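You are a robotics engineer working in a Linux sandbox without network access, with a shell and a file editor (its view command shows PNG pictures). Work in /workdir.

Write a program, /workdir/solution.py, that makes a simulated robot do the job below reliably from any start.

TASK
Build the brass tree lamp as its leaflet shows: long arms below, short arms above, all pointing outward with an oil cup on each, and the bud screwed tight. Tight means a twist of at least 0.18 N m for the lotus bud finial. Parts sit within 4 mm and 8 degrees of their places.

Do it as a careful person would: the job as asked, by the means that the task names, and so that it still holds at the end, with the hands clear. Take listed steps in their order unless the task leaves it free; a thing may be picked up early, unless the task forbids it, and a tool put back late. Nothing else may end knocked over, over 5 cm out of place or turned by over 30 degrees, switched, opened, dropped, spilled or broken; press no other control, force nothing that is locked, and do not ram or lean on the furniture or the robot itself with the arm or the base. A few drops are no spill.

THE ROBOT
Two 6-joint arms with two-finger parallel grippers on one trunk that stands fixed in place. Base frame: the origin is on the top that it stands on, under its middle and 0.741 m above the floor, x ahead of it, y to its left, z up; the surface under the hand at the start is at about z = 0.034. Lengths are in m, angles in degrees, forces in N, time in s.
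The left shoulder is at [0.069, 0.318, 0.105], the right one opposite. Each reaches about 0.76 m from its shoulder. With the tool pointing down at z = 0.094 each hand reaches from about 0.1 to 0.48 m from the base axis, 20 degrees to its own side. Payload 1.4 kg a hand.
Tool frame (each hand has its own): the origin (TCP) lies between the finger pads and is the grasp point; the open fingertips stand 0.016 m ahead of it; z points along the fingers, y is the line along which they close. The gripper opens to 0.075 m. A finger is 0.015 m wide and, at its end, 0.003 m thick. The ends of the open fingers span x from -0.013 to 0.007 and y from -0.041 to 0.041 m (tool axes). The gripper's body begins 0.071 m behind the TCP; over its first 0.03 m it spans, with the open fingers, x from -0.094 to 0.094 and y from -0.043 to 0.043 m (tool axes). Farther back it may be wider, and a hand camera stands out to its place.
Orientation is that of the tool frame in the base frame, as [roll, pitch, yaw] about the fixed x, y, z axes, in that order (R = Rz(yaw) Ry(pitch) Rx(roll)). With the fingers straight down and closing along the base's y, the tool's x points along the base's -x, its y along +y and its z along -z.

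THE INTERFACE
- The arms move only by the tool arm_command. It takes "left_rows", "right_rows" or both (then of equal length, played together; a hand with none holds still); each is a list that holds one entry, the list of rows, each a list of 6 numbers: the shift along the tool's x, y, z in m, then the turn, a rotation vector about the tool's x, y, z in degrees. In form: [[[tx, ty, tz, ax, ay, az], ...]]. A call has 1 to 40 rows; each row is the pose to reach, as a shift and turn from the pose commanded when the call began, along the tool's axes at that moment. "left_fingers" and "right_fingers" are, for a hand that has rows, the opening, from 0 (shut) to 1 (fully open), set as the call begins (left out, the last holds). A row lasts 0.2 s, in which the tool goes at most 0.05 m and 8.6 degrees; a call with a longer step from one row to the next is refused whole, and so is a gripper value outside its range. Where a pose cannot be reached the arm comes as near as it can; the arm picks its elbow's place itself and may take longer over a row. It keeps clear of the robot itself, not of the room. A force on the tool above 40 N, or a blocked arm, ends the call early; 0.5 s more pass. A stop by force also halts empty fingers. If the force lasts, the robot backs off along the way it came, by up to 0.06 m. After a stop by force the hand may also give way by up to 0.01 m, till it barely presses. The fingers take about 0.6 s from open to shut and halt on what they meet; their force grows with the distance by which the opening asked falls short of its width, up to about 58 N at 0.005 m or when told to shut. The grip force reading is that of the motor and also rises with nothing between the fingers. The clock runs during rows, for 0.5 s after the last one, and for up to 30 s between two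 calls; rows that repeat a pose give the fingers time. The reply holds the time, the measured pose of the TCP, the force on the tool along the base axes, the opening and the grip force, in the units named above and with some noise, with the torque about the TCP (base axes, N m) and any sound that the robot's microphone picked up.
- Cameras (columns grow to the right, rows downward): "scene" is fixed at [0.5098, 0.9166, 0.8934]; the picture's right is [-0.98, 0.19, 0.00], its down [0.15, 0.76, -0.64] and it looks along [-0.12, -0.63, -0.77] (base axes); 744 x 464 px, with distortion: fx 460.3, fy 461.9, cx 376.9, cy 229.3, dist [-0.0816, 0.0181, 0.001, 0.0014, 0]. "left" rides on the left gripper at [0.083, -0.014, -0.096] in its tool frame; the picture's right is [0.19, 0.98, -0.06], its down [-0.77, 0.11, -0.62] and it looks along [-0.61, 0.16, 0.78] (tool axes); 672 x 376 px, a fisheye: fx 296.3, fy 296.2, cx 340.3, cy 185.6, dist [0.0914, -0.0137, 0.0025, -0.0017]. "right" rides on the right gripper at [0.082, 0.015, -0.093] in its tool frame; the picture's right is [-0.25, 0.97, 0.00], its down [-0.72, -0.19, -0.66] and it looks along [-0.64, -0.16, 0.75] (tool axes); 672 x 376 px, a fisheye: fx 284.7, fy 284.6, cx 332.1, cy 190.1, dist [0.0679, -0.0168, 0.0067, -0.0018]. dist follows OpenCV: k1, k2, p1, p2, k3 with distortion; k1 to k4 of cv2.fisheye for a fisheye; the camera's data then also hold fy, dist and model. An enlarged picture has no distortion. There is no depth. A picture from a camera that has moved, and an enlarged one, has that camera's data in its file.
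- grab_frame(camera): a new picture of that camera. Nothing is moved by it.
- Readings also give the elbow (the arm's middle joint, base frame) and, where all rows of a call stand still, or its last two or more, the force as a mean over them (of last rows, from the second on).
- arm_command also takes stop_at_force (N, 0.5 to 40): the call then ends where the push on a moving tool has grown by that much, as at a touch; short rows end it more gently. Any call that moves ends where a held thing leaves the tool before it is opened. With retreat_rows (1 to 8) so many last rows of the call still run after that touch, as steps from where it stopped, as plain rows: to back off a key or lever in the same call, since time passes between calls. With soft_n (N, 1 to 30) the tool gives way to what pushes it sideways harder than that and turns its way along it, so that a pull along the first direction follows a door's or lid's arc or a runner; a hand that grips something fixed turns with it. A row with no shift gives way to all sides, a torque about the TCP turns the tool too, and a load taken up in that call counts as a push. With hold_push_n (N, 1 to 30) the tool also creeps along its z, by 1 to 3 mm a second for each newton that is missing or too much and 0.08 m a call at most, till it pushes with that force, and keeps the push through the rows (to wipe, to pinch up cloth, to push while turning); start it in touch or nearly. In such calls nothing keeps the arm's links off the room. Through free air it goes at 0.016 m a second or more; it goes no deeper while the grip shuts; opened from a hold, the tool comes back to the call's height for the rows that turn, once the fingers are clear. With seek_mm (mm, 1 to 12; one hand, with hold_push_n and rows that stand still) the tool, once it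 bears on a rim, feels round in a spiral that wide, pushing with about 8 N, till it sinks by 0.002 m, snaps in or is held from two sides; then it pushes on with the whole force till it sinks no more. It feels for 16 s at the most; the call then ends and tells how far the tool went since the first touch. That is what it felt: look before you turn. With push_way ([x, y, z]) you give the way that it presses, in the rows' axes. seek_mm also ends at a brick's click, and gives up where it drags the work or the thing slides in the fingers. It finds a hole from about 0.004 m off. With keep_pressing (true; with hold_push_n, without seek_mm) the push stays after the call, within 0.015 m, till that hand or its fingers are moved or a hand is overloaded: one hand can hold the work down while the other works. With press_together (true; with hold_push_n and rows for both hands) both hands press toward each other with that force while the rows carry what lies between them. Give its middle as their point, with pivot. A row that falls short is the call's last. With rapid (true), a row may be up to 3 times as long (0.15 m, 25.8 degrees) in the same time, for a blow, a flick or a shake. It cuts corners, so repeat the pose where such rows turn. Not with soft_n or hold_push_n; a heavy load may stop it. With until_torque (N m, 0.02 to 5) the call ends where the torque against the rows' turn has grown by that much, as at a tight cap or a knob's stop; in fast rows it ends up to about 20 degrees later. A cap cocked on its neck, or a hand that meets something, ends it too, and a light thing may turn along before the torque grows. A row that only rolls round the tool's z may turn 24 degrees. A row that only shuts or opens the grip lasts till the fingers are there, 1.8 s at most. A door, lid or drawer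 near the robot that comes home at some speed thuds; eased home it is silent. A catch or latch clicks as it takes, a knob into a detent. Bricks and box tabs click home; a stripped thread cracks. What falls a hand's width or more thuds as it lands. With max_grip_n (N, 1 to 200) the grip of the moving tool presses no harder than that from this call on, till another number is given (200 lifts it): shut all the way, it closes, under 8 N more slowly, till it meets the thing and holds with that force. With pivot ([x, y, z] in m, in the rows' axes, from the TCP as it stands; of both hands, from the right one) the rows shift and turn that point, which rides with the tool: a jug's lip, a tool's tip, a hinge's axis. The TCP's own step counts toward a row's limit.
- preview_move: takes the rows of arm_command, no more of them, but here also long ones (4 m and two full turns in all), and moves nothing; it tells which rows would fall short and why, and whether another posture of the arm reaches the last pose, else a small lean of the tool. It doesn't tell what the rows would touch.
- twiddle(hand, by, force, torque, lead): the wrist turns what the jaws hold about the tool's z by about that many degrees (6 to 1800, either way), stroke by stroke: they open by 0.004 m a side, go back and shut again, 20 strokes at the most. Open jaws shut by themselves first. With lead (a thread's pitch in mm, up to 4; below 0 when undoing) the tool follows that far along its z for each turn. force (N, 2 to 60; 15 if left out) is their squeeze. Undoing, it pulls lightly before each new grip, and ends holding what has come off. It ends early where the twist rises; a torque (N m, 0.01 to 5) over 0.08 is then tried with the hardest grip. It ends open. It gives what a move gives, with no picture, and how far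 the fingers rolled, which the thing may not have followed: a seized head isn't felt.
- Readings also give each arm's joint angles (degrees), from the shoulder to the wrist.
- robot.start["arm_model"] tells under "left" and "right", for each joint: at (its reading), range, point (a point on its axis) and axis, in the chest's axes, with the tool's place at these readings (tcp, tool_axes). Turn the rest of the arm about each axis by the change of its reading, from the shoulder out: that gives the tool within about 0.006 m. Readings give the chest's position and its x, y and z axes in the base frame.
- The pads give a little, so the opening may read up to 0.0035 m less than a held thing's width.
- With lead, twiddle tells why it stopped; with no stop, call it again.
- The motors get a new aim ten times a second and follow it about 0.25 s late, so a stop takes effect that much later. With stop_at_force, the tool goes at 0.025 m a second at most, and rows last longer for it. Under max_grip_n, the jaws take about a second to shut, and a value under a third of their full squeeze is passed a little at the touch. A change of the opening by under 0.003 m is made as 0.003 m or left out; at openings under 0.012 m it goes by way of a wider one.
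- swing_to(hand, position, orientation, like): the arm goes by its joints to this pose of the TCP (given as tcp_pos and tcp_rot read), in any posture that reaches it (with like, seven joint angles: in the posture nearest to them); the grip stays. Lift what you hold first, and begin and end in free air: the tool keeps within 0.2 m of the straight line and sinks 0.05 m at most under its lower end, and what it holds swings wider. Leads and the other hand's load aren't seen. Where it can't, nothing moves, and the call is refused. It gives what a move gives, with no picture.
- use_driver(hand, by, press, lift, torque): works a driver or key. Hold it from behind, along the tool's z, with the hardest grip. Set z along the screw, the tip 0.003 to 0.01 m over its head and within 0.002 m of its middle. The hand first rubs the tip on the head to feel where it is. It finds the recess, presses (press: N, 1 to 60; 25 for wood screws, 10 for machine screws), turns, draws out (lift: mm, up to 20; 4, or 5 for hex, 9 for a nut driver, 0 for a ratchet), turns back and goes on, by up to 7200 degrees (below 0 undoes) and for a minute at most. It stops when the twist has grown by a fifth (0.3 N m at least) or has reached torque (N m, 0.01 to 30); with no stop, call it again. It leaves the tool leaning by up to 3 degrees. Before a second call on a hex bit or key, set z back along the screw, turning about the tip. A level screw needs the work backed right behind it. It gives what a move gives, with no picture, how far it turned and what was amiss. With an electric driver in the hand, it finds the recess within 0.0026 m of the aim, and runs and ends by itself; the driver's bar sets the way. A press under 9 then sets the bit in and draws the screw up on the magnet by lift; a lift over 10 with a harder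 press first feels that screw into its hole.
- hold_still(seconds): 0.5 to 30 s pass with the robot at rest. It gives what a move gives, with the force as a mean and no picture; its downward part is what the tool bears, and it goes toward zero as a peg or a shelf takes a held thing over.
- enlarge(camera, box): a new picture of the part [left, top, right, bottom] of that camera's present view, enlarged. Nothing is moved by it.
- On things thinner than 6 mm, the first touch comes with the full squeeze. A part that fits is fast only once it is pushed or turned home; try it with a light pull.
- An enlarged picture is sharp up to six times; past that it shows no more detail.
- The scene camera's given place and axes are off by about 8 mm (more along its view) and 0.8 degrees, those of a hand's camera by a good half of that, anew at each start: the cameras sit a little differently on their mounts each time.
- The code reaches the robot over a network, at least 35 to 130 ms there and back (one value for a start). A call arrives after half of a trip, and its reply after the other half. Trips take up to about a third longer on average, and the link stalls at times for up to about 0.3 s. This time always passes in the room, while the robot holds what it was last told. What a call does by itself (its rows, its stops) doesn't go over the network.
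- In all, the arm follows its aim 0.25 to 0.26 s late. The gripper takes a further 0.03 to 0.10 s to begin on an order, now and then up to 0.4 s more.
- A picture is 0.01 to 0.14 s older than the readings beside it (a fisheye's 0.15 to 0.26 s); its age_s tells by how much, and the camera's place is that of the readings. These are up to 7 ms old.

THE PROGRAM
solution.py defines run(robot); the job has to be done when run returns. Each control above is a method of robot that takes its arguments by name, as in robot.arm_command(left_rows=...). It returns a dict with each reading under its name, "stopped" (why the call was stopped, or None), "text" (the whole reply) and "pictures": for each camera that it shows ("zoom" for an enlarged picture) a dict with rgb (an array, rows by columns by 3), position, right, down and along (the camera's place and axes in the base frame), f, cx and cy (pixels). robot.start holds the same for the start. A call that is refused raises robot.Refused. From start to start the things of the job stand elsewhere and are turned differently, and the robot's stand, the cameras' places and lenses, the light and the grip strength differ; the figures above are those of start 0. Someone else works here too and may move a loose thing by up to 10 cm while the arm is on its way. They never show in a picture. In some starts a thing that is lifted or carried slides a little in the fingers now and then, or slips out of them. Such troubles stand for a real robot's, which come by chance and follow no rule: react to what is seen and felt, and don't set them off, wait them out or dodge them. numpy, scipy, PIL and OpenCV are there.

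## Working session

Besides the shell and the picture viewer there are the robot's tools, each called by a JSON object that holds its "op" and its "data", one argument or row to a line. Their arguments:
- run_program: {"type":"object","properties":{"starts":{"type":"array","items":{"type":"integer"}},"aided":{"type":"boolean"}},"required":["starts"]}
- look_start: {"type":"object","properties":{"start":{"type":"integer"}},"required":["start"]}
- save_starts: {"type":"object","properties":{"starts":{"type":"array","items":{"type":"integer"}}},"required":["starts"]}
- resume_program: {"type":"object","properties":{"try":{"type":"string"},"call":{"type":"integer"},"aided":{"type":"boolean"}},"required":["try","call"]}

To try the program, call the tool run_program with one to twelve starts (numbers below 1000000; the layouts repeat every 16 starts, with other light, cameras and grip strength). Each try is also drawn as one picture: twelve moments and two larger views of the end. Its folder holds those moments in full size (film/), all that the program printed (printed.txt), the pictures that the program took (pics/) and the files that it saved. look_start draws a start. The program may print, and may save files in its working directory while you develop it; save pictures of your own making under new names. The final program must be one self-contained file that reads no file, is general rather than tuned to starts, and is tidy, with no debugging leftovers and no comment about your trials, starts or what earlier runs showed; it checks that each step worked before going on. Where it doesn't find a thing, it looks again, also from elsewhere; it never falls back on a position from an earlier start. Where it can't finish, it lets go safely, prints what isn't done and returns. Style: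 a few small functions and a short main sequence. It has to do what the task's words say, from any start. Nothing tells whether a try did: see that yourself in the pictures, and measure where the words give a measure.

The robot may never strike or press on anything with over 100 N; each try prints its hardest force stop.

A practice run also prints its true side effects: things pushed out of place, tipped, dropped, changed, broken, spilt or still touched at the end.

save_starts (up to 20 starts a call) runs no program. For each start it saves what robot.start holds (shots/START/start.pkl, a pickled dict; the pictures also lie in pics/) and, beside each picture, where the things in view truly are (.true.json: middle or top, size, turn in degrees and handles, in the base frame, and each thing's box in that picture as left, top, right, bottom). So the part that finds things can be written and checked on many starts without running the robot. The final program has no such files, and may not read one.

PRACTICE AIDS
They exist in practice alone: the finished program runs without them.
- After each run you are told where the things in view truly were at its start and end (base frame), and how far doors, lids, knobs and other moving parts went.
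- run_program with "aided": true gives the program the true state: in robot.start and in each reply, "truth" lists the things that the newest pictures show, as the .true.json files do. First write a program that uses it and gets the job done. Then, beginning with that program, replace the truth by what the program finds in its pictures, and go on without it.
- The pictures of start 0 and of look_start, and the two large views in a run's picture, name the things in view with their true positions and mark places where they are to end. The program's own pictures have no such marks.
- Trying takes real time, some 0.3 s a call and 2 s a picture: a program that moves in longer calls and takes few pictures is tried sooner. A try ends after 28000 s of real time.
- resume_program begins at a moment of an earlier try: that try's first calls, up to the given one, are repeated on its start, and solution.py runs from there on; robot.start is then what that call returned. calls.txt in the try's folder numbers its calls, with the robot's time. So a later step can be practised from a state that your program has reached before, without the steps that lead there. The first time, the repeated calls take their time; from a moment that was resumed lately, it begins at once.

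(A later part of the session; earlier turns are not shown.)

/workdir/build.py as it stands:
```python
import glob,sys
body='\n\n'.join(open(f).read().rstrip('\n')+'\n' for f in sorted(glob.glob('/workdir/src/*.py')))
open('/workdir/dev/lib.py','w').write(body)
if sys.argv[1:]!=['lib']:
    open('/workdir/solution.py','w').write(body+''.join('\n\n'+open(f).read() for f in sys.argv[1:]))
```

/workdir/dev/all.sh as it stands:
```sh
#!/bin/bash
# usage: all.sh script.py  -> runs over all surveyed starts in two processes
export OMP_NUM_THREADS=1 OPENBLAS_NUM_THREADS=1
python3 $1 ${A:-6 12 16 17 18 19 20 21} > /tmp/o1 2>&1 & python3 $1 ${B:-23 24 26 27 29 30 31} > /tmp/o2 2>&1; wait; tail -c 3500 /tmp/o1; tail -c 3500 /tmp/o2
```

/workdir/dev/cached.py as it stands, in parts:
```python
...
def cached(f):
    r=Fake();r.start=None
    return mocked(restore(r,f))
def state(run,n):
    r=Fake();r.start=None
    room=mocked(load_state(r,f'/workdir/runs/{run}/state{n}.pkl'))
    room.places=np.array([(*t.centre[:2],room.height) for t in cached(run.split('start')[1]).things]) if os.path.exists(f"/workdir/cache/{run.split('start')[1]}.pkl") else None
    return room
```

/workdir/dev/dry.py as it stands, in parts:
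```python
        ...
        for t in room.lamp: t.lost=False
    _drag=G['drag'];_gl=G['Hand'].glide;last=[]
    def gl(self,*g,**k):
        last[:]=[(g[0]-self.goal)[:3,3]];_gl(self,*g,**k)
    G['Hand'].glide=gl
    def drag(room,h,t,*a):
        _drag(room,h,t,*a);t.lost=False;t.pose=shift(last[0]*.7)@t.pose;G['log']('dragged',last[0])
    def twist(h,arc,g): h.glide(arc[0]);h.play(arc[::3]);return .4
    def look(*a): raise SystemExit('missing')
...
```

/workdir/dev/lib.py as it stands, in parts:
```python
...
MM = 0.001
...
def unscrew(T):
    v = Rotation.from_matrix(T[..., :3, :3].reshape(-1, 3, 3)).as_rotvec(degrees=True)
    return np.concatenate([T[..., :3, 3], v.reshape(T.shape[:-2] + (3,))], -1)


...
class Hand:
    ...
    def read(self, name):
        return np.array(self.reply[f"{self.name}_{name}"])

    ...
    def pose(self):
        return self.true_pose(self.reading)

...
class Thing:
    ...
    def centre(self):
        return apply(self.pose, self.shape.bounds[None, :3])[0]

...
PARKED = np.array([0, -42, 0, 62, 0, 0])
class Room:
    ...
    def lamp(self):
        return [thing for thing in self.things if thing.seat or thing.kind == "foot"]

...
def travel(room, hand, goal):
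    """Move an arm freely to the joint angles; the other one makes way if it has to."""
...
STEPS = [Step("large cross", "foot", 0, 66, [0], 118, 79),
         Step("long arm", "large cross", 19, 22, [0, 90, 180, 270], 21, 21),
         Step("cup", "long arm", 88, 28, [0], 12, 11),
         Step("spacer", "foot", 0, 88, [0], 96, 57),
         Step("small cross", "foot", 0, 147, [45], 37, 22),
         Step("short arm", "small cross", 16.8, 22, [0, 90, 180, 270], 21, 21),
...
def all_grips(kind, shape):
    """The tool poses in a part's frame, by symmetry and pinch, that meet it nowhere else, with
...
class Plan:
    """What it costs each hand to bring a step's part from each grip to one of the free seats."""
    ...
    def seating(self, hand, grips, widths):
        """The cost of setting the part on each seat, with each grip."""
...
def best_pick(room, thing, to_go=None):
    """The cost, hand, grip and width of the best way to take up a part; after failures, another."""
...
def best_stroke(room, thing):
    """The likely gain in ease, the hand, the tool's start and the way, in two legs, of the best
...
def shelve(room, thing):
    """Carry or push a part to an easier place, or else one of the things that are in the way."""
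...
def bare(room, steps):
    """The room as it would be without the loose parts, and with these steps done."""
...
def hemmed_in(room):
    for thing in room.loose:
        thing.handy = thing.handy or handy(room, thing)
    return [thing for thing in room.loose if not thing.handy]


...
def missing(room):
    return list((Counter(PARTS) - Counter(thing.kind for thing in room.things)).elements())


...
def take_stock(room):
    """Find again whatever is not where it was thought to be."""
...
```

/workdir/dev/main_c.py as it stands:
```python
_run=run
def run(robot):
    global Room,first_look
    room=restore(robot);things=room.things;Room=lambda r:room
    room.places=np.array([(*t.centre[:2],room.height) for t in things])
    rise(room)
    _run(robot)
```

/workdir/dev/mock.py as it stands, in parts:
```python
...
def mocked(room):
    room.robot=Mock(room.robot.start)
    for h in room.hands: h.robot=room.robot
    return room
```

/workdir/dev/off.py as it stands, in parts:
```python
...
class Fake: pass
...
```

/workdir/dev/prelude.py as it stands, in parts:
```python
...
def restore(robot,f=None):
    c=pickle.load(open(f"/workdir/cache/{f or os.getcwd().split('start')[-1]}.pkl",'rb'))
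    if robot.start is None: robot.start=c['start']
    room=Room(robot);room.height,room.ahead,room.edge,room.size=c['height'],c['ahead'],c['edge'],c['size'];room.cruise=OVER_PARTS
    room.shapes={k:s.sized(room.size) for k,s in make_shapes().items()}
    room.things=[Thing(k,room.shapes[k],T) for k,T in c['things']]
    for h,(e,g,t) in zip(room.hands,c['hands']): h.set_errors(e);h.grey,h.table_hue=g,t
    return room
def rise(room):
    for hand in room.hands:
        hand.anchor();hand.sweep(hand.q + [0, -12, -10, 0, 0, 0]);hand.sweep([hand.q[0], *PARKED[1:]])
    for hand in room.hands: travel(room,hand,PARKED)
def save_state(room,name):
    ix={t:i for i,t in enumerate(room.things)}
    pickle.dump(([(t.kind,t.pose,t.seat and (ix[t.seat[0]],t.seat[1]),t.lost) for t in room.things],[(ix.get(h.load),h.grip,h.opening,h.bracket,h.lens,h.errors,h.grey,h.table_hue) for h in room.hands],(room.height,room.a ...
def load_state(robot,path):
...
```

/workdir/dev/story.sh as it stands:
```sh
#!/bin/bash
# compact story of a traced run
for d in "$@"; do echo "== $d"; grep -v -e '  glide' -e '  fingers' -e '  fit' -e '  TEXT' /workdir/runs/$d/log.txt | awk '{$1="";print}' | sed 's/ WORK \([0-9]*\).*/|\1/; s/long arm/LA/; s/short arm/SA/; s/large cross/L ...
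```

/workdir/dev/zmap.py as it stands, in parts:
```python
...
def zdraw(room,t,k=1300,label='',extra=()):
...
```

```bash
cd /workdir; python3 - <<'E'
s=open('dev/dry.py').read()
a=s.index("    _drag=G['drag']");b=s.index("    def twist(")
s=s[:a]+"""    _drag=G['drag']
    def drag(room,t,*a):
        _drag(room,t,*a);t.lost=False
"""+s[b:]
open('dev/dry.py','w').write(s)
E
python3 build.py dev/prelude.py dev/trace.py dev/main_c.py; cd dev; cat mock.py | head -40; A="6 19" B="21 24" timeout 570 ./all.sh dry.py
```

```text
from off import *
class Mock:
    Refused=type("Refused",(Exception,),{})
    """kinematic stand-in: reaches every row exactly"""
    def __init__(s,start):
        s.start=start;s.state=dict(start,stopped=None,text='');s.rows=0;s.calls=0
    def T(s,n):
        T=shift(np.array(s.state[n+'_tcp_pos'],float));T[:3,:3]=Rotation.from_euler('xyz',s.state[n+'_tcp_rot'],degrees=True).as_matrix();return T
    def arm_command(s,**k):
        s.calls+=1
        for n in ('left','right'):
            if n+'_rows' in k:
                R=screw(k[n+'_rows'][0]);s.rows+=len(R);assert len(R)<=40
                st=unscrew(inv(np.concatenate([np.eye(4)[None],R[:-1]]))@R);m=3 if k.get('rapid') else 1
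                assert norm(st[:,:3],axis=1).max()<.05*m and norm(st[:,3:],axis=1).max()<8.6*m,st
                T=s.T(n)@R[-1];s.state=dict(s.state,**{n+'_tcp_pos':T[:3,3],n+'_tcp_rot':Rotation.from_matrix(T[:3,:3]).as_euler('xyz',degrees=True)})
                if n+'_fingers' in k: s.state[n+'_opening']=k[n+'_fingers']*.075
        return s.state
    def swing_to(s,**k): return s.state
    def hold_still(s,**k): return s.state
def mocked(room):
    room.robot=Mock(room.robot.start)
    for h in room.hands: h.robot=room.robot
    return room
The lamp is built, and the bud bore 0.40 N m.
== 6 cpu 240 calls 616 rows 5093 {'pick': 22, 'hand_over': 14, 'insert': 20, 'put_down': 2, 'drag': 3} {' the right arm finds no free way': 1, ' the left arm finds no free way': 3}
Not done: 1 x spacer not fitted, 1 x small cross not fitted, 1 x bud not fitted, 1 x long arm not fitted, 4 x short arm not fitted, 8 x cup not fitted, the bud's twist is 0.00 N m.
== 19 cpu 267 calls 782 rows 6842 {'pick': 58, 'hand_over': 5, 'insert': 4, 'put_down': 54, 'drag': 2} {' dev limit': 1}
The lamp is built, and the bud bore 0.40 N m.
== 21 cpu 176 calls 499 rows 3731 {'pick': 20, 'hand_over': 9, 'insert': 20, 'put_down': 0, 'drag': 0} {}
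The lamp is built, and the bud bore 0.40 N m.
== 24 cpu 202 calls 519 rows 4149 {'pick': 21, 'hand_over': 7, 'insert': 20, 'put_down': 1, 'drag': 2} {}
```

```bash
cd /workdir/dev; sed -i 's#/workdir/runs/$d/log.txt#$( [ -d /workdir/runs/$d ] \&\& echo /workdir/runs/$d || echo $d )/log.txt#' story.sh; ./story.sh /tmp/dry_start19 /tmp/dry_start6 | cut -c1-1800; cat cached.py zmap.py
```

```text
== /tmp/dry_start19
|1,shelve cup,pick cup L,put_down L |2,shelve LA,drag LA L |3,shelve LA,drag LA L |4,shelve cup,pick cup L,put_down L |5,pick LX L,ho,insR |6,pick LA L,ho,insR |7,pick LA L,ho,insR |8,pick LA L,ho,ho,insL |9,shelve LA,pick LA L,put_down L |10,shelve LA,pick LA L,put_down L |11,shelve LA,pick LA L,put_down L |12,shelve LA,pick LA L,put_down L |13,shelve LA,pick LA L,put_down L |14,shelve LA,pick LA L,put_down L |15,shelve LA,pick LA L,put_down L |16,shelve LA,pick LA L,put_down L |17,shelve LA,pick LA L,put_down L |18,shelve LA,pick LA L,put_down L |19,shelve LA,pick LA L,put_down L |20,shelve LA,pick LA L,put_down L |21,shelve LA,pick LA L,put_down L |22,shelve LA,pick LA L,put_down L |23,shelve LA,pick LA L,put_down L |24,shelve LA,pick LA L,put_down L |25,shelve LA,pick LA L,put_down L |26,shelve LA,pick LA L,put_down L |27,shelve LA,pick LA L,put_down L |28,shelve LA,pick LA L,put_down L |29,shelve LA,pick LA L,put_down L |30,shelve LA,pick LA L,put_down L |31,shelve LA,pick LA L,put_down L |32,shelve LA,pick LA L,put_down L |33,shelve LA,pick LA L,put_down L |34,shelve LA,pick LA L,put_down L |35,shelve LA,pick LA L,put_down L |36,shelve LA,pick LA L,put_down L |37,shelve LA,pick LA L,put_down L |38,shelve LA,pick LA L,put_down L |39,shelve LA,pick LA L,put_down L |40,shelve LA,pick LA L,put_down L |41,shelve LA,pick LA L,put_down L |42,shelve LA,pick LA L,put_down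 L |43,shelve LA,pick LA L,put_down L |44,shelve LA,pick LA L,put_down L |45,shelve LA,pick LA L,put_down L |46,shelve LA,pick LA L,put_down L |47,shelve LA,pick LA L,put_down L |48,shelve LA,pick LA L,put_down L |49,shelve LA,pick LA L,put_down L |50,shelve LA,pick LA L,put_down L |51,shelve LA,pick LA L,put_down L |52,shelve LA,pick LA L,put_down L |53,shelve LA,pick LA L,put_down L |54,shelve LA,pick LA
== /tmp/dry_start6
|1,shelve cup,drag cup L |2,shelve cup,pick cup L,put_down L |3,shelve cup,pick cup L,put_down L |4,shelve LA,drag LA L |5,shelve LA,drag LA L |6,pick LX L,insL |7,pick LA L,insL |8,pick LA L,ho,insR |9,pick LA L,ho,ho,insL,!!R arm finds no free way |10,pick LA L,ho,ho,insL |11,pick cup R,insR |12,pick cup L,insL |13,pick cup L,insL |14,pick cup L,insL |15,pick spacer L,insL |16,pick SX L,ho,insR |17,pick SA L,ho,ho,insL,!!L arm finds no free way |18,pick SA R,ho,insL |19,pick SA L,ho,ho,ho,insR |20,pick SA L,ho,insR |21,pick cup L,insL,!!L arm finds no free way |22,pick cup L,insL |23,pick cup L,insL |24,pick cup R,insR |25,pick bud R,!!L arm finds no free way,ho,insL |26,screw_down |27,
from mock import *
exec(open('/workdir/dev/prelude.py').read())
def cached(f):
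    r=Fake();r.start=None
    return mocked(restore(r,f))
def state(run,n):
    r=Fake();r.start=None
    room=mocked(load_state(r,f'/workdir/runs/{run}/state{n}.pkl'))
    room.places=np.array([(*t.centre[:2],room.height) for t in cached(run.split('start')[1]).things]) if os.path.exists(f"/workdir/cache/{run.split('start')[1]}.pkl") else None
    return room
from cached import *
def zdraw(room,t,k=1300,label='',extra=()):
    n=520;im=np.full((n,n,3),255,np.uint8);c=t.centre
    px=lambda p:np.stack([n/2-(p[...,1]-c[1])*k,n*.35-(p[...,0]-c[0])*k],-1).astype(np.int32)
    a=np.cross(Z,room.ahead);cv2.line(im,*[tuple(map(int,px(room.ahead*room.edge+s*a))) for s in(-2,2)],(150,100,0),2)
    for h in room.hands:
        for r in (.6,.65,.7,.75): cv2.circle(im,tuple(map(int,px(h.stand[:3,3]))),int(r*k),(200,200,200) if r!=.7 else (120,120,255),1)
    for o in sorted(room.things,key=lambda o:'block' not in o.kind):
        col=(255,0,0) if o is t else (210,210,170) if 'block' in o.kind else (0,0,200) if o in room.lamp else (0,130,0)
        for u in px(o.skin): cv2.circle(im,tuple(map(int,u)),1,col,-1)
    for p in extra: cv2.polylines(im,[px(np.array(p))],False,(200,0,200),2);cv2.circle(im,tuple(map(int,px(np.array(p[0])))),4,(0,0,0),-1)
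    cv2.putText(im,label,(5,30),0,.8,(0,0,0),2);cv2.rectangle(im,(0,0),(n-1,n-1),(0,0,0));return im
def far(room): return max(room.loose,key=lambda t:min(norm((t.centre-h.stand[:3,3])[:2]) for h in room.hands))
if __name__=='__main__':
    for f in sys.argv[1:]:
        room=cached(f);t=far(room);cv2.imwrite(f'/tmp/z{int(f):02d}.png',zdraw(room,t,label=f+' '+t.kind)[...,::-1])
        print(f,t.kind,'h %.3f'%room.height,'size %.3f'%room.size,(t.pose[:3,2]).round(2))
```

```bash
cd /workdir/dev; cat > /tmp/a.py <<'E'
from zmap import *
def st(p,n,c):
    r=Fake();r.start=None
    room=mocked(load_state(r,f'{p}/state{n}.pkl'));room.places=np.array([(*t.centre[:2],room.height) for t in cached(c).things]);return room
room=st('/tmp/dry_start19',9,19)
plan=Plan(room,STEPS[1])
for h in room.hands: print(h.name,plan.direct[h].min(),plan.to_go[h].min())
print(room.lamp[0].centre,[(c.pose@p)[:3,[0,3]].T for c,p in plan.seats])
cv2.imwrite('/workdir/view/a.png',zdraw(room,room.lamp[0],k=700)[...,::-1])
plan=Plan(bare(room,[]),STEPS[1])
for h in room.hands: print(h.name,plan.direct[h].min(),plan.to_go[h].min())
E
OMP_NUM_THREADS=1 python3 - < /tmp/a.py
```

```text
left inf inf
right inf inf
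[0.24 0.34 0.08] [array([[-0.99,  0.13,  0.  ],
       [ 0.22,  0.35,  0.08]])]
left inf inf
right inf inf
```

View /workdir/view/a.png

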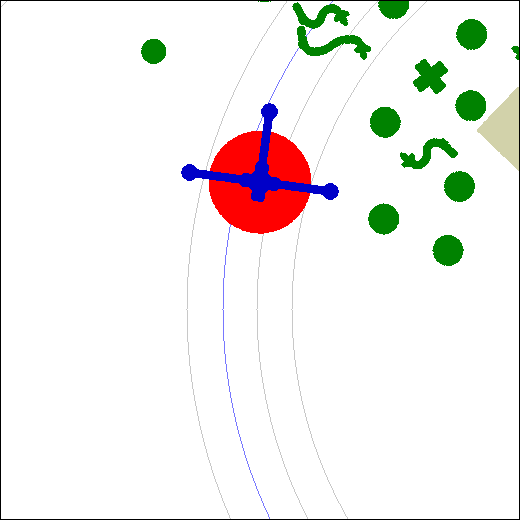

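```bash
cd /workdir/dev; cat >> cached.py <<'E'
def st(p,n,c):
    r=Fake();r.start=None
    room=mocked(load_state(r,f'{p}/state{n}.pkl'));room.places=np.array([(*t.centre[:2],room.height) for t in cached(c).things]);return room
E
cat > t_seats.py <<'E'
from cached import *
for f in sys.argv[1:]:
    room=cached(f);out=[]
    for i,step in enumerate(STEPS):
        full=bare(room,STEPS[:i+1]);first_=bare(room,STEPS[:i]);row=[]
        new=full.things[len(first_.things):]
        for t in new:
            r=copy(full);r.things=[o for o in full.things if o is not t]
            p=Plan.__new__(Plan);p.room=r;p.seats=[t.seat];p.depth=step.depth*MM*room.size
            g,w,c=all_grips(step.kind,room.shapes[step.kind])
            v=[(p.seating(h,g,w).min((0,1))+c) for h in room.hands]
            s='%.1f/%d'%(min(x.min() for x in v),sum(np.isfinite(x).sum() for x in v))
            if min(x.min() for x in v)>4:
                r.things=full.things[:len(first_.things)]
                v=[(p.seating(h,g,w).min((0,1))+c) for h in room.hands];s+='(%.1f)'%min(x.min() for x in v)
            row.append(s)
        out.append(' '.join(row))
    print(f,room.lamp[0].centre[:2],' | '.join(out),flush=True)
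E
timeout 570 ./all.sh t_seats.py
```

```text
6 [0.25 0.35] 0.5/9 | 1.8/8 0.8/55 1.4/80 1.4/58 | 1.0/5 0.2/59 0.2/103 0.3/61 | 0.8/26 | 0.4/21 | 1.5/16 12.2/41(12.2) 0.9/32 12.5/10(1.2) | 0.2/39 0.2/94 0.4/55 0.7/39 | 1.0/4
12 [ 0.36 -0.12] 0.3/42 | 0.8/143 0.8/178 1.2/108 1.3/62 | 0.2/129 0.2/129 0.3/122 0.2/117 | 0.5/46 | 0.3/44 | 0.7/83 0.8/66 0.7/51 0.7/65 | 0.2/125 0.2/121 0.3/110 0.2/112 | 0.6/8
16 [0.32 0.35] 0.5/11 | 1.4/66 0.9/43 1.3/96 1.3/46 | 0.3/66 0.2/56 0.2/120 0.3/49 | 0.6/51 | 0.3/42 | 1.5/26 12.2/46(12.2) 0.8/51 1.0/33 | 0.6/46 0.2/102 0.3/76 0.3/58 | 0.7/5
17 [0.28 0.34] 0.4/4 | 1.5/7 0.8/80 1.4/64 1.4/50 | 0.4/22 0.2/80 0.2/96 0.3/65 | 0.7/32 | 0.5/26 | 1.3/26 1.6/43 0.9/33 1.9/9 | 0.2/49 0.2/101 0.4/53 0.7/35 | 0.9/5
18 [0.37 0.16] 0.3/19 | 1.3/88 1.3/65 0.9/149 0.8/154 | 0.2/110 0.2/102 0.2/122 0.2/134 | 0.6/59 | 0.3/53 | 0.7/49 1.0/55 0.7/93 0.7/72 | 0.3/104 0.3/115 0.2/118 0.2/111 | 0.6/8
19 [0.24 0.34] 0.4/4 | 0.8/68 1.4/67 1.5/55 inf/0(1.6) | 0.2/64 0.2/91 0.4/65 3.3/10 | 0.9/17 | 0.6/15 | 12.2/40(3.3) 1.0/31 13.0/2(2.5) 3.4/21 | 0.2/98 0.5/54 1.1/5 0.2/52 | 1.2/4
20 [0.3  0.09] 0.3/38 | 1.2/78 1.3/100 0.8/131 0.8/145 | 0.2/123 0.3/114 0.2/119 0.2/134 | 0.5/64 | 0.2/49 | 1.4/43 0.8/49 0.7/80 0.8/64 | 0.3/100 0.2/114 0.2/125 0.2/112 | 0.6/8
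21 [0.36 0.15] 0.3/41 | 0.8/170 1.3/94 1.3/45 0.9/125 | 0.2/130 0.2/125 0.3/111 0.2/121 | 0.6/74 | 0.3/40 | 0.7/77 0.7/53 0.7/49 0.8/74 | 0.2/121 0.3/110 0.3/113 0.2/117 | 0.6/8
23 [0.41 0.21] 0.3/34 | 1.3/85 1.3/44 0.8/110 0.8/167 | 0.2/121 0.3/69 0.2/117 0.2/129 | 0.6/42 | 0.3/37 | 0.7/43 1.4/38 0.8/72 0.7/66 | 0.3/92 0.3/81 0.2/117 0.2/115 | 0.6/7
24 [0.38 0.23] 0.3/17 | 0.8/138 1.4/52 1.3/53 0.9/112 | 0.2/128 0.2/113 0.2/67 0.2/117 | 0.6/56 | 0.3/41 | 1.1/59 0.8/40 1.6/39 0.8/72 | 0.2/113 0.3/72 0.3/80 0.2/112 | 0.6/7
26 [ 0.41 -0.08] 0.3/17 | 0.8/171 0.8/173 1.3/55 1.3/67 | 0.2/131 0.2/124 0.2/104 0.2/113 | 0.5/61 | 0.3/51 | 0.7/91 0.8/61 0.7/44 0.8/68 | 0.2/125 0.2/110 0.3/109 0.2/116 | 0.6/7
27 [0.36 0.18] 0.3/20 | 0.9/130 0.8/159 1.3/87 1.3/55 | 0.2/111 0.2/130 0.2/113 0.2/95 | 0.6/63 | 0.3/48 | 0.8/80 0.8/71 0.7/47 1.1/47 | 0.2/119 0.2/115 0.3/99 0.3/104 | 0.6/8
29 [0.38 0.17] 0.3/20 | 1.3/84 1.3/54 0.8/148 0.8/162 | 0.2/117 0.2/87 0.2/120 0.2/131 | 0.6/62 | 0.3/44 | 0.7/48 1.1/53 0.7/77 0.8/65 | 0.3/98 0.3/101 0.2/115 0.2/116 | 0.6/8
30 [0.39 0.25] 0.4/16 | 0.8/136 0.8/100 1.3/42 1.3/77 | 0.2/122 0.2/122 0.2/66 0.3/77 | 0.5/48 | 0.2/41 | 0.8/63 0.8/47 1.3/28 0.8/49 | 0.2/117 0.3/86 0.3/57 0.3/93 | 0.6/5
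31 [0.41 0.2 ] 0.3/25 | 1.3/43 0.8/112 0.8/152 1.3/70 | 0.2/64 0.2/122 0.2/131 0.2/117 | 0.6/49 | 0.3/36 | 1.5/30 0.7/71 1.4/50 0.8/30 | 0.3/69 0.2/114 0.2/111 0.3/63 | 0.6/6
```

```bash
cd /workdir; cat > dev/main_q.py <<'E'
def run(robot):
    room=restore(robot);things=room.things
    room.places=np.array([(*t.centre[:2],room.height) for t in things])
    rise(room)
    n=os.getcwd().split('start')[-1]
    foot=room.lamp[0]
    for k in range(2 if n=='19' else 4):
        try:
            save_state(room,f'state{k}.pkl')
            if n=='19':
                s=best_stroke(room,foot);print('stroke',s[0],s[1].name,s[3][-1],foot.centre,unscrew(foot.pose)[3:])
                drag(room,foot,*s[1:]);print('thought',foot.centre*1e3)
            else:
                shelve(room,hemmed_in(room)[0])
            take_stock(room);print('seen',foot.centre*1e3,unscrew(foot.pose)[3:],missing(room))
        except Setback as e: print('SETBACK',e)
    for h in room.hands: travel(room,h,PARKED)
E
python3 build.py dev/prelude.py dev/trace.py dev/main_q.py; cd dev; A="6" B="19" timeout 570 ./all.sh dry.py
```

```text
seen [253.88 354.85  85.11] [ -0.01   0.02 156.15] []
seen [253.88 354.85  85.11] [ -0.01   0.02 156.15] []
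seen [253.88 354.85  85.11] [ -0.01   0.02 156.15] []
seen [253.88 354.85  85.11] [ -0.01   0.02 156.15] []
== 6 cpu 46 calls 47 rows 481 {'pick': 2, 'hand_over': 0, 'insert': 0, 'put_down': 2, 'drag': 2} {}
stroke 0.10357924304942363 left [ 0.03 -0.14  0.  ] [0.24 0.34 0.08] [ -0.08   0.08 -97.66]
thought [269.81 208.65  84.53]
seen [269.81 208.65  84.53] [ -0.08   0.08 -97.66] []
Traceback (most recent call last):
  File "/workdir/dev/dry.py", line 26, in <module>
    try: G['run'](m)
         ~~~~~~~~^^^
  File "/workdir/solution.py", line 2154, in run
    s=best_stroke(room,foot);print('stroke',s[0],s[1].name,s[3][-1],foot.centre,unscrew(foot.pose)[3:])
                                                 ~^^^
IndexError: list index out of range

== 19 cpu 28 calls 12 rows 122 {'pick': 0, 'hand_over': 0, 'insert': 0, 'put_down': 0, 'drag': 1} {}
```

```bash
cd /workdir; sed -i "s/range(2 if n=='19' else 4)/range(1 if n=='19' else 4)/" dev/main_q.py; python3 build.py dev/prelude.py dev/trace.py dev/main_q.py
```

```text
(no output)
```

{"op": "run_program", "data": {
  "starts": [19,6],
  "aided": true
}}

```text
start 19: the program ran to its end; ended at 90 s after 45 calls; force stops 0; side effects: none; picture: runs/035_start19/film.png
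truly, at the start (base frame, m): lamp foot middle [0.242, 0.347, 0.084], turned 81.0 degrees; large cross middle [0.605, 0.138, 0.008], turned -127.0 degrees; long lamp arm middle [0.723, 0.448, 0.005], turned 13.0 degrees; oil cup middle [0.327, 0.168, 0.012], turned 11.0 degrees; long lamp arm middle [0.663, 0.546, 0.005], turned 178.0 degrees; oil cup middle [0.188, 0.171, 0.012], turned -67.0 degrees; long lamp arm middle [0.44, 0.241, 0.005], turned -81.0 degrees; oil cup middle [0.521, 0.34, 0.012], turned -175.0 degrees; long lamp arm middle [0.478, 0.429, 0.005], turned 2.0 degrees; oil cup middle [0.547, 0.526, 0.012], turned -27.0 degrees; small cross middle [0.392, 0.103, 0.008], turned -142.0 degrees; short lamp arm middle [0.278, 0.108, 0.005], turned 138.0 degrees; oil cup middle [0.773, 0.253, 0.012], turned 96.0 degrees; short lamp arm middle [0.482, 0.258, 0.005], turned -63.0 degrees; oil cup middle [0.496, 0.155, 0.012], turned -85.0 degrees; short lamp arm middle [0.439, -0.051, 0.005], turned 152.0 degrees
truly, at the end (base frame, m): lamp foot middle [0.262, 0.219, 0.084], turned 74.0 degrees; large cross middle [0.605, 0.138, 0.008], turned -127.0 degrees; long lamp arm middle [0.723, 0.448, 0.005], turned 13.0 degrees; oil cup middle [0.327, 0.168, 0.012], turned 11.0 degrees; long lamp arm middle [0.663, 0.546, 0.005], turned 178.0 degrees; oil cup middle [0.188, 0.171, 0.012], turned -67.0 degrees; long lamp arm middle [0.44, 0.241, 0.005], turned -81.0 degrees; oil cup middle [0.521, 0.34, 0.012], turned -175.0 degrees; long lamp arm middle [0.478, 0.429, 0.005], turned 2.0 degrees; oil cup middle [0.547, 0.526, 0.012], turned -27.0 degrees; small cross middle [0.392, 0.103, 0.008], turned -142.0 degrees; short lamp arm middle [0.278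, 0.108, 0.005], turned 138.0 degrees; oil cup middle [0.773, 0.253, 0.012], turned 96.0 degrees; short lamp arm middle [0.482, 0.258, 0.005], turned -63.0 degrees; oil cup middle [0.496, 0.155, 0.012], turned -85.0 degrees; short lamp arm middle [0.439, -0.051, 0.005], turned 152.0 degrees
stroke 0.10357924304942363 left [ 0.03 -0.14  0.  ] [0.24 0.34 0.08] [ -0.08   0.08 -97.66]
thought [268.65 211.61  85.95]
seen [261.48 218.82  85.88] [  -0.26   -0.01 -105.61] []

start 6: the program ran to its end; ended at 227 s after 102 calls; force stops 0; side effects: none; picture: runs/035_start6/film.png
truly, at the start (base frame, m): lamp foot middle [0.257, 0.356, 0.085], turned 64.0 degrees; large cross middle [0.472, 0.185, 0.004], turned -3.0 degrees; long lamp arm middle [0.514, 0.472, 0.001], turned -81.0 degrees; oil cup middle [0.56, 0.334, 0.009], turned 103.0 degrees; long lamp arm middle [0.824, 0.425, 0.001], turned -100.0 degrees; oil cup middle [0.41, 0.221, 0.009], turned -64.0 degrees; long lamp arm middle [0.581, 0.249, 0.024], turned -23.0 degrees; oil cup middle [0.575, 0.565, 0.009], turned 162.0 degrees; long lamp arm middle [0.547, 0.065, 0.001], turned -58.0 degrees; oil cup middle [0.743, 0.464, 0.009], turned -140.0 degrees; small cross middle [0.368, 0.455, 0.004], turned -130.0 degrees; short lamp arm middle [0.212, 0.19, 0.001], turned 174.0 degrees; oil cup middle [0.395, 0.068, 0.009], turned -39.0 degrees; short lamp arm middle [0.412, -0.107, 0.001], turned 113.0 degrees; oil cup middle [0.151, 0.241, 0.009], turned -114.0 degrees; short lamp arm middle [0.169, -0.025, 0.001], turned -130.0 degrees
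truly, at the end (base frame, m): lamp foot middle [0.257, 0.356, 0.085], turned 64.0 degrees; large cross middle [0.472, 0.185, 0.004], turned -3.0 degrees; long lamp arm middle [0.419, 0.446, 0.001], turned -116.0 degrees; oil cup middle [0.56, 0.334, 0.009], turned 103.0 degrees; long lamp arm middle [0.829, 0.422, 0.001], turned -93.0 degrees; oil cup middle [0.41, 0.221, 0.009], turned -64.0 degrees; long lamp arm middle [0.578, 0.262, 0.018], turned -49.0 degrees; oil cup middle [0.432, 0.125, 0.009], turned 143.0 degrees; long lamp arm middle [0.547, 0.065, 0.001], turned -58.0 degrees; oil cup middle [0.72, 0.476, 0.008], turned -96.0 degrees; small cross middle [0.368, 0.455, 0.004], turned -130.0 degrees; short lamp arm middle [0.212, 0.19, 0.001], turned 174.0 degrees; oil cup middle [0.395, 0.068, 0.009], turned -39.0 degrees; short lamp arm middle [0.412, -0.107, 0.001], turned 113.0 degrees; oil cup middle [0.151, 0.241, 0.009], turned -114.0 degrees; short lamp arm middle [0.169, -0.025, 0.001], turned -130.0 degrees
seen [253.88 354.85  85.11] [ -0.01   0.02 156.15] []
seen [253.88 354.85  85.11] [ -0.01   0.02 156.15] []
seen [253.88 354.85  85.11] [ -0.01   0.02 156.15] []
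SETBACK the fingers missed the cup
```

```bash
cd /workdir/dev; ./story.sh 035_start6; cut -c1-200 ../runs/035_start6/log.txt | grep -v 'glide settle' | head -70
```

```text
== 035_start6
 shelve cup,drag cup L,look_about,shelve cup,pick cup L,put_down L,shelve LA,drag LA L,look_about,shelve cup,pick cup L,!!fingers missed the cup,
  19 shelve cup
  35 drag cup left
  48     fingers left 0.0 -> 0.0 32.6 F [ 0.6 -0.1 -0.2]
  51   fit1 cup q0.97 [ 1.2  3.1 -0.8] [-0.3  0.6  0.8]
  71     glide drag [ -4.2  -0.5 -17.6] [-1.3  3.7  0.4] z55.4 F [-0.8  0.4 -0.2] T [ 0.01 -0.01  0.03]
  71 look_about
 102 shelve cup
 103 pick cup left
 106     fingers left 55.0 -> 55.4 0.1 F [-0.1  0.  -0.8]
 109   fit2 cup q0.97 [-0.3  2.8 -0.3] [-0.5  0.6 -0.2]
 115     glide pick [0.8 0.9 1.3] [ 0.2 -0.2  0.1] z25.3 F [-1.7 -1.  -0.1] T [0.   0.   0.06]
 115   fit3 cup q0.95 [ 1.  -0.4 -0.5] [-0.1  0.1  0. ]
 117     fingers left 0.0 -> 40.0 51.0 F [ 0.3  0.6 -0.1]
 121     glide pick [-1.   0.5 -3.1] [-0.3  0.4 -0.1] z92.2 F [ 1.9  0.6 -0.9] T [0.01 0.04 0.01]
 121   fit4 cup q0.94 [ 0.  -0.6  0.4] [-0.5 -1.1  0.4]
 121 put_down left
 135     glide reach [ 0.3 -0.4 -0.1] [ 0.  -0.2 -0. ] z25.4 F [0.1 1.5 0.9] T [0.01 0.03 0.  ]
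 136     fingers left 52.0 -> 51.9 0.0 F [-1.1 -0.4  0. ]
 138     glide let_go [-0.1  0.4 -0.4] [ 0.1  0.  -0. ] z91.3 F [0.1 0.1 0.5] T [ 0.    0.   -0.02]
 139   fit5 cup q0.97 [0.1 1.2 0.5] [0.  0.1 1.1]
 140 shelve long arm
 145 drag long arm left
 148     fingers left 0.0 -> 0.0 39.2 F [ 0.1 -0.4  0.2]
 153   fit6 long arm q0.87 [ 1.7  0.6 -0. ] [0.4 0.1 0.1]
 166     glide drag [ -7.8   6.4 -21. ] [-0.4  4.8  2. ] z38.6 F [-0.2 -0.4 -0.5] T [-0.02 -0.02 -0.04]
 166 look_about
 198 shelve cup
 199 pick cup left
 201     fingers left 47.0 -> 47.3 0.0 F [-0.8 -0.3 -0.4]
 205   fit7 cup q0.89 [ 1.2  4.4 -2.3] [0.5 1.4 2.1]
 208     glide pick [ 0.5 -0.2  1.4] [ 0.  -0.2  0.1] z21.8 F [-0.8  0.1 -0.4] T [ 0.   -0.03  0.01]
 209   fit8 cup q0.86 [-0.  -0.2 -0.3] [0.1 0.1 0.2]
 210     fingers left 0.0 -> 8.4 51.4 F [1.2 0.4 2. ]
 211     fingers left 47.0 -> 47.3 0.1 F [-1.9  0.3  0.2]
 211 SETBACK the fingers missed the cup
 212     fingers left 47.0 -> 47.3 0.0 F [-2.4 -0.7  1.3]
 214     glide let_go [-0.5  0.6 -0.8] [-0.   0.2  0.1] z85.2 F [-1.8  0.  -0.7] T [-0.01 -0.02 -0.01]
```

View /workdir/runs/035_start19/film.png

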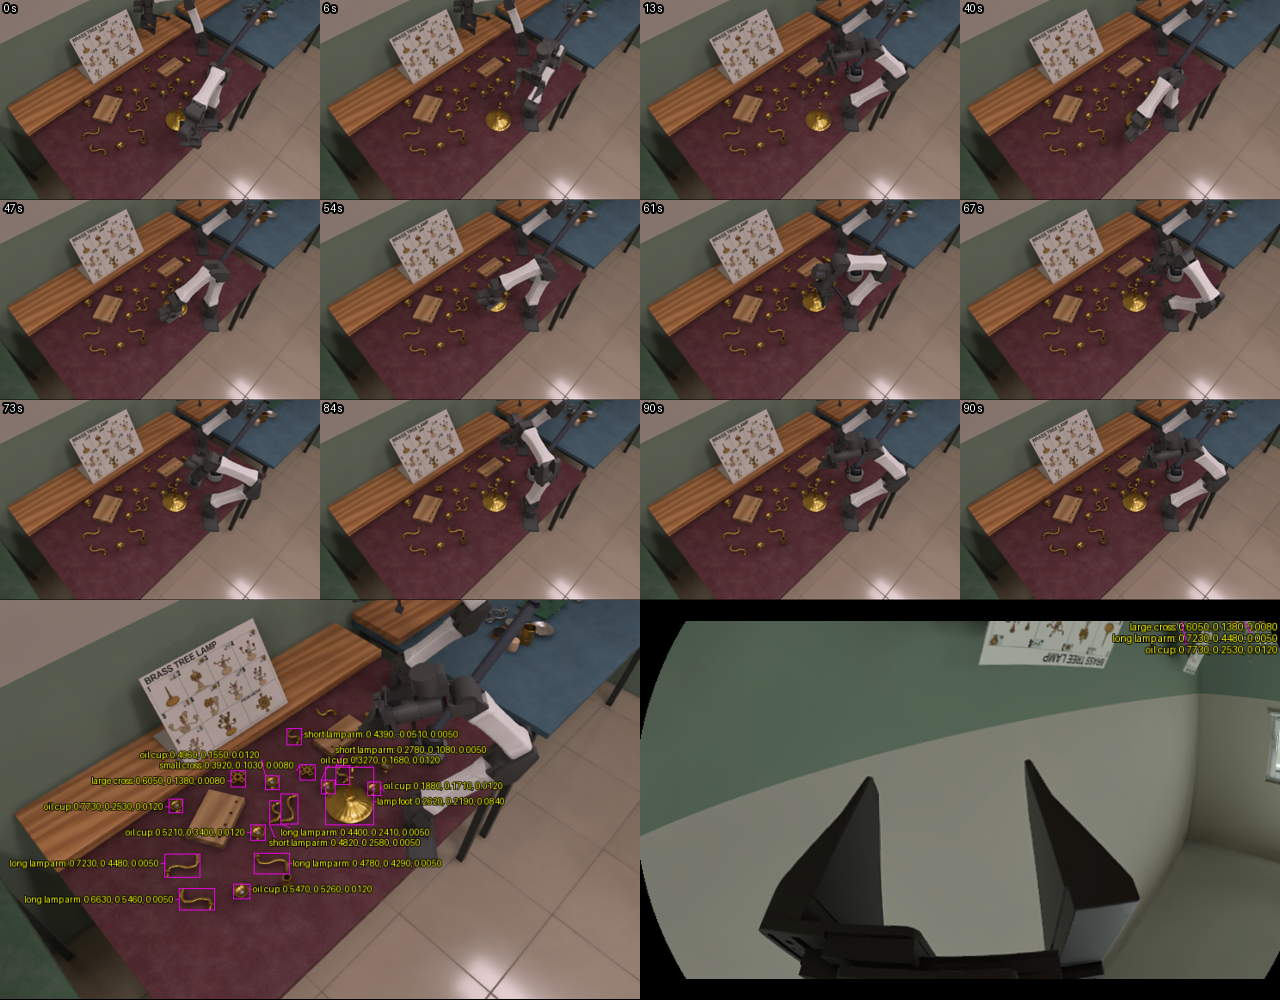

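```bash
cd /workdir/dev; cat > /tmp/a.py <<'E'
from zmap import *
ims=[]
for k in range(4):
    room=state('035_start6',k)
    t=min([t for t in room.loose if t.kind=='cup'],key=lambda t:norm(t.centre[:2]-[.74,.46]))
    print(t.centre*1e3,t.pose[:3,2],norm((t.centre-room.hands[0].stand[:3,3])[:2]))
    if k in(0,3): ims.append(zdraw(room,t,k=900))
cv2.imwrite('/workdir/view/a.png',np.hstack(ims)[...,::-1])
E
OMP_NUM_THREADS=1 python3 - < /tmp/a.py; grep -n . ../runs/035_start6/calls.txt | cut -c1-230 | sed -n 10,26p; python3 fits.py 035_start6 1 7 8
```

```text
[739.19 464.23   8.24] [-0.01 -0.    1.  ] 0.6987632815279726
[721.03 473.05   9.19] [-0.91  0.28  0.31] 0.683303812258852
[721.03 473.05   9.19] [-0.91  0.28  0.31] 0.683303812258852
[721.03 473.05   9.19] [-0.91  0.28  0.31] 0.683303812258852
10:10 45.4 s enlarge
11:11 49.0 s arm_command
12:12 51.4 s arm_command
13:13 53.9 s arm_command
14:14 56.3 s arm_command
15:15 58.9 s arm_command
16:16 63.5 s arm_command
17:17 68.1 s arm_command
18:18 71.8 s arm_command
19:19 72.6 s swing_to
20:20 76.7 s arm_command
21:21 81.3 s arm_command
22:22 81.5 s enlarge
23:23 81.6 s enlarge
24:24 81.7 s enlarge
25:25 83.8 s arm_command
26:26 83.9 s enlarge
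```

```bash
cd /workdir/dev; head -30 fits.py | grep -n imwrite; ls -t ../view | head -3; cat ../src/50_shapes.py
```

```text
m.png
a.png
s0.png
# ---------------------------------------------------------------- shapes, as rings of points in mm

def loft(outline, profile):
    """The outline, scaled and raised as each (scale, height) of the profile says."""
    return np.array([np.c_[np.multiply(outline, k), np.full(len(outline), z)] for k, z in profile])


def polygon(count, angle=0):
    return turn(Z, angle + np.arange(count) * 360 / count)[:, :2, 0]


ROUND, SQUARE = polygon(28), polygon(4, 45) / np.sqrt(2)


def slab(length, width, height, rounding):
    corners = [c * [length - 2 * rounding, width - 2 * rounding] + rounding * polygon(16, 90 * i)[:5]
               for i, c in enumerate(SQUARE)]
    return loft(np.vstack(corners), [(1, 0), (1, height)])


def bends(*way):
    return CubicSpline(np.linspace(0, 1, len(way)), [(x, 0, z) for x, z in way])


LONG_ARM = bends((0.5, 6), (5.9, 14.9), (13.9, 18.2), (30.3, 18), (46, 11.1), (59.3, 7.5), (75.6, 8.8),
                 (83.6, 14.1), (88, 23))
SHORT_ARM = bends((0.5, 6), (5.1, 13), (11, 18), (19.2, 18.4), (25.8, 13.8), (33.9, 8), (44.5, 8.2),
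                  (50.5, 12.3), (54, 23))


def refine(rows, step):
    """More rows between the given ones, so that no point moves more than a step between two."""
    return np.concatenate([np.linspace(a, b, int(norm(b - a, axis=-1).max() / step) + 2)
                           for a, b in zip(rows, rows[1:])])


def faces(rings):
    """Outward normals of a loft's sides, and the normals of its rings."""
    after = np.roll(rings, -1, 1)
    sides = unit(np.cross(after[1:] - rings[:-1], rings[1:] - after[:-1]))
    lids = unit(np.cross(rings, after).sum(1))
    return sides, lids * np.sign(lids[0] @ (rings[1] - rings[0]).mean(0))


class Shape:
    """A body made of lofts. `drawn` lofts only add edges; `filling` ones only add volume."""

    def __init__(self, lofts, drawn=(), filling=()):
        self.size, self.solids, edges, skin = 1, [], [], []
        for rings in (MM * rings for rings in [*lofts, *drawn]):
            sides, lids = faces(rings)
            capped = np.concatenate([0 * sides[:1] - lids[0], sides, 0 * sides[:1] + lids[-1]])
            edges += [np.stack([rings, np.roll(rings, -1, 1), capped[:-1], capped[1:]], 2),
                      np.stack([rings[:-1], rings[1:], np.roll(sides, 1, 1), sides], 2)]
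        self.edges = np.concatenate([e.reshape(-1, 4, 3) for e in edges])
        for rings in (MM * rings for rings in [*lofts, *filling]):
            (sides, lids), centres = faces(rings), rings.mean(1, keepdims=True)
            normals = np.concatenate([sides, -lids[:-1, None], lids[1:, None]], 1)
            anchors = np.concatenate([rings[:-1], centres[:-1], centres[1:]], 1)
            self.solids.append((normals, (normals * anchors).sum(-1)))
            closed = refine(np.concatenate([0 * rings[:1] + centres[0], rings,
                                            0 * rings[:1] + centres[-1]]), 1.5 * MM).swapaxes(0, 1)
            skin.append(refine(np.concatenate([closed, closed[:1]]), 1.5 * MM).reshape(-1, 3))
        self.skin = thin(np.vstack(skin), 1.5 * MM)
        self.cloud = thin(self.skin, 2 * MM if np.ptp(self.skin) < 0.15 else 3 * MM)
        middle = (self.skin.min(0) + self.skin.max(0)) / 2
        self.bounds = np.r_[middle, norm(self.skin - middle, axis=1).max()]
        self.hull = thin(self.skin[ConvexHull(self.skin).vertices], 3 * MM)
        self.balls = np.insert(thin(self.skin, 9 * MM), 3, 2 * MM, axis=1)

    def sized(self, factor):
        shape = copy(self)
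        for name in ("size", "skin", "cloud", "bounds", "hull", "balls"):
            setattr(shape, name, getattr(self, name) * factor)
        shape.edges = self.edges * np.array([factor, factor, 1, 1])[:, None]
        shape.solids = [(normals, offsets * factor) for normals, offsets in self.solids]
        return shape

    def hides(self, points, eye):
        """Whether the body lies between each point and the eye."""
        hidden = np.zeros(len(points), bool)
        for normals, offsets in self.solids:
            depth, rate = offsets[..., None] - 0.2 * MM - normals @ points.T, normals @ (eye - points).T
            way = depth / (rate + 1e-15)
            enter, leave = np.where(rate < 0, way, 0).max(1), np.where(rate < 0, 1, way).min(1)
            hidden |= (enter < leave).any(0)
        return hidden

    def outline(self, eye, step):
        """Points a step apart on the edges that show to an eye, the ways square to those edges
        and to the line of sight, and which of the points lie on the silhouette."""
        a, b, left, right = self.edges.swapaxes(0, 1)
        seen = [(normal * (eye - a)).sum(1) > 0 for normal in (left, right)]
        rim = seen[0] != seen[1]
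        lengths = norm(b - a, axis=1) * (rim | seen[0] & ((left * right).sum(1) < 0.8))
        marks = np.arange(step / 2, lengths.sum() - step / 4, step)
        i = np.searchsorted(np.cumsum(lengths), marks)
        points = b[i] + (a - b)[i] * ((np.cumsum(lengths)[i] - marks) / lengths[i])[:, None]
        return points, unit((b - a)[i]), rim[i]


def cross_shape(length, hub, bore, socket):
    height, half, tip = 22, 8.2, length / 2
    lobe = np.vstack([[(hub / 2, -half)], [tip - 2, 2 - half] + 2 * polygon(16, -90)[:5]])
    lobe = np.vstack([lobe, lobe[::-1] * [1, -1], [(hub / 2, hub / 2)]])
    quarters = turn(Z, [0, 90, 180, 270])[:, :2, :2]
    holes = [bore * SQUARE] + [8.5 * SQUARE + socket * R[:, 0] for R in quarters]
    outlines = [np.vstack([lobe @ R.T for R in quarters])] + [hole[::-1] for hole in holes]
    return Shape([], [loft(outline, [(1, 0), (1, height)]) for outline in outlines],
                 [slab(length, 2 * half, height, 2), slab(2 * half, length, height, 2),
                  loft(SQUARE, [(hub, 0), (hub, height)])])


def arm_shape(curve):
    tube = [curve(t) + 4.2 * polygon(16) @ [Y, np.cross(unit(curve(t, 1)), Y)] for t in np.linspace(0, 1, 25)]
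    pin = loft(ROUND, [(4, 20), (10.5, 25), (10.5, 28), (3.5, 28), (3.5, 34.4), (1, 40)])
    return Shape([loft(SQUARE, [(5, -21), (8, -19.5), (8, 0), (10, 0), (10, 9)]), np.array(tube),
                  pin + curve(1) * X])


def make_shapes():
    half = [(12.4, 0), (12.4, 3), (11.3, 7.7), (11.3, 20), (11.7, 21), (16.1, 25.5), (16.9, 29.5)]
    return {
        "foot": Shape([
            loft(polygon(64), [(75.5, -0.5), (75.5, 6.7), (66.1, 11.6), (48.4, 20.8), (20, 30.7)]),
            loft(ROUND, [(20, 31), (13, 39), (21, 48), (19, 51.3), (12, 57), (16, 63), (16, 66)]),
            loft(SQUARE, [(12, 66), (12, 142.9), (8, 145.0)]),
            loft(polygon(4) / np.sqrt(2), [(8, 144), (8, 167.7), (5.7, 168.9)]),
            loft(ROUND, [(2.9, 168), (2.9, 182.3), (2, 184)])]),
        "large cross": cross_shape(54.5, 21.8, 12.8, 19),
        "small cross": cross_shape(50, 17.0, 8.8, 16.8),
        "long arm": arm_shape(LONG_ARM),
        "short arm": arm_shape(SHORT_ARM),
        "cup": Shape([loft(ROUND, [(11.5, 0), (11.5, 2), (8, 6), (8, 12), (15, 16), (19.5, 22),
                                   (20.0, 28.9), (21.3, 31)])],
                     [loft(ROUND[::-1], [(18, 24), (18.5, 31)])]),
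        "spacer": Shape([loft(ROUND, half + [(r, 59 - z) for r, z in half[-2::-1]])],
                        [loft(8.5 * ROUND[::-1], [(1, 0), (1, 59)])]),
        "bud": Shape([loft(ROUND, [(10.3, 0), (10.4, 15), (8.4, 15.5), (7.4, 23.6), (10.5, 28),
                                   (15.1, 36), (15.5, 45.3), (11.7, 55.2), (4.8, 65.4), (1.4, 73.3)])],
                     [loft(ROUND[::-1], [(3, 0), (3, 10)])]),
        "large block": Shape([slab(180, 124, 24.0, 0.5)]),
        "small block": Shape([slab(180, 90, 24.0, 0.5)]),
    }
```

View /workdir/view/m.png

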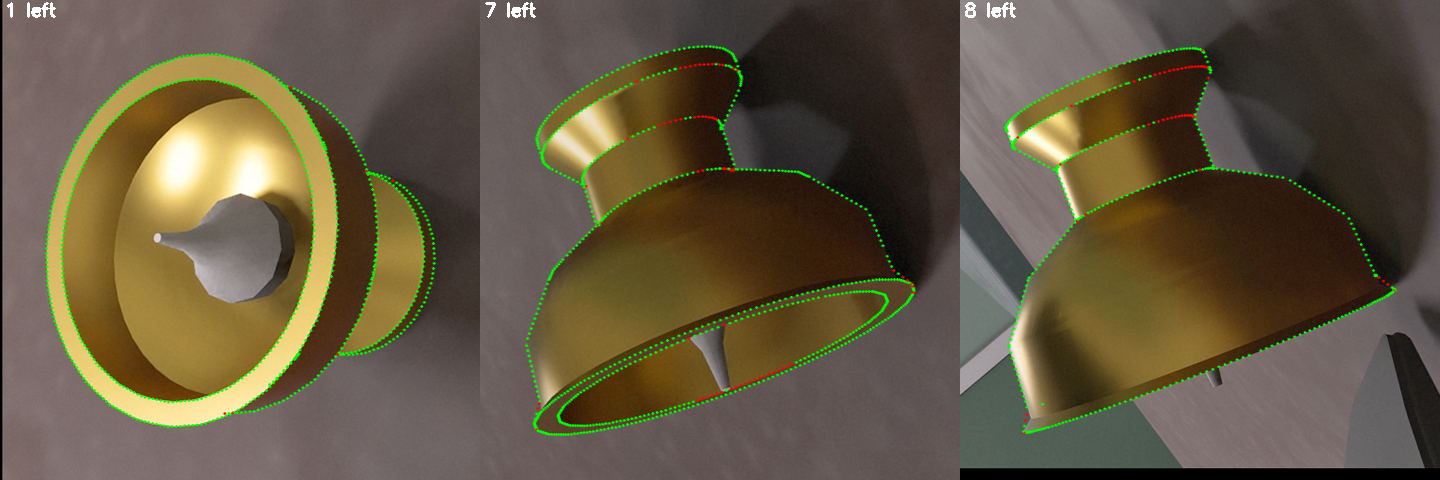

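```bash
cd /workdir/dev; cat > t_far.py <<'E'
from cached import *
for f in sys.argv[1:]:
    room=cached(f);out=[]
    for t in room.loose:
        r=min(norm((t.centre-h.stand[:3,3])[:2]) for h in room.hands)
        if r>.6:
            c,h,g,w=best_pick(bare(room,[]),t)
            out.append(f"{t.kind} r{r:.2f} up{t.pose[2,2]:.1f} "+('X' if np.isinf(c) else f"c{c:.1f} w{w*1e3:.0f} roll{np.degrees(np.arcsin(g[2,1])):.0f}"))
    print(f,' | '.join(out),flush=True)
E
timeout 570 ./all.sh t_far.py
```

```text
6 cup r0.70 up1.0 X | long arm r0.77 up0.1 X
12 
16 long arm r0.69 up0.1 X | long arm r0.63 up0.0 c3.3 w7 roll0
17 long arm r0.69 up1.0 c2.7 w22 roll0 | cup r0.63 up1.0 c0.5 w44 roll0
18 long arm r0.69 up0.1 X
19 long arm r0.65 up0.1 X | long arm r0.68 up0.1 X | cup r0.71 up1.0 c1.3 w34 roll-32
20 
21 cup r0.71 up1.0 c1.7 w32 roll32 | cup r0.66 up1.0 c0.6 w39 roll0
23 long arm r0.66 up0.0 X | long arm r0.69 up-0.0 X
24 cup r0.65 up1.0 c0.5 w43 roll0 | long arm r0.76 up0.1 X
26 short arm r0.62 up0.0 c4.4 w12 roll46
27 spacer r0.72 up1.0 c1.6 w28 roll-24 | large cross r0.64 up1.0 c0.7 w17 roll0
29 cup r0.60 up1.0 c0.3 w43 roll0 | large cross r0.69 up1.0 X
30 
31 long arm r0.70 up0.1 X
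```

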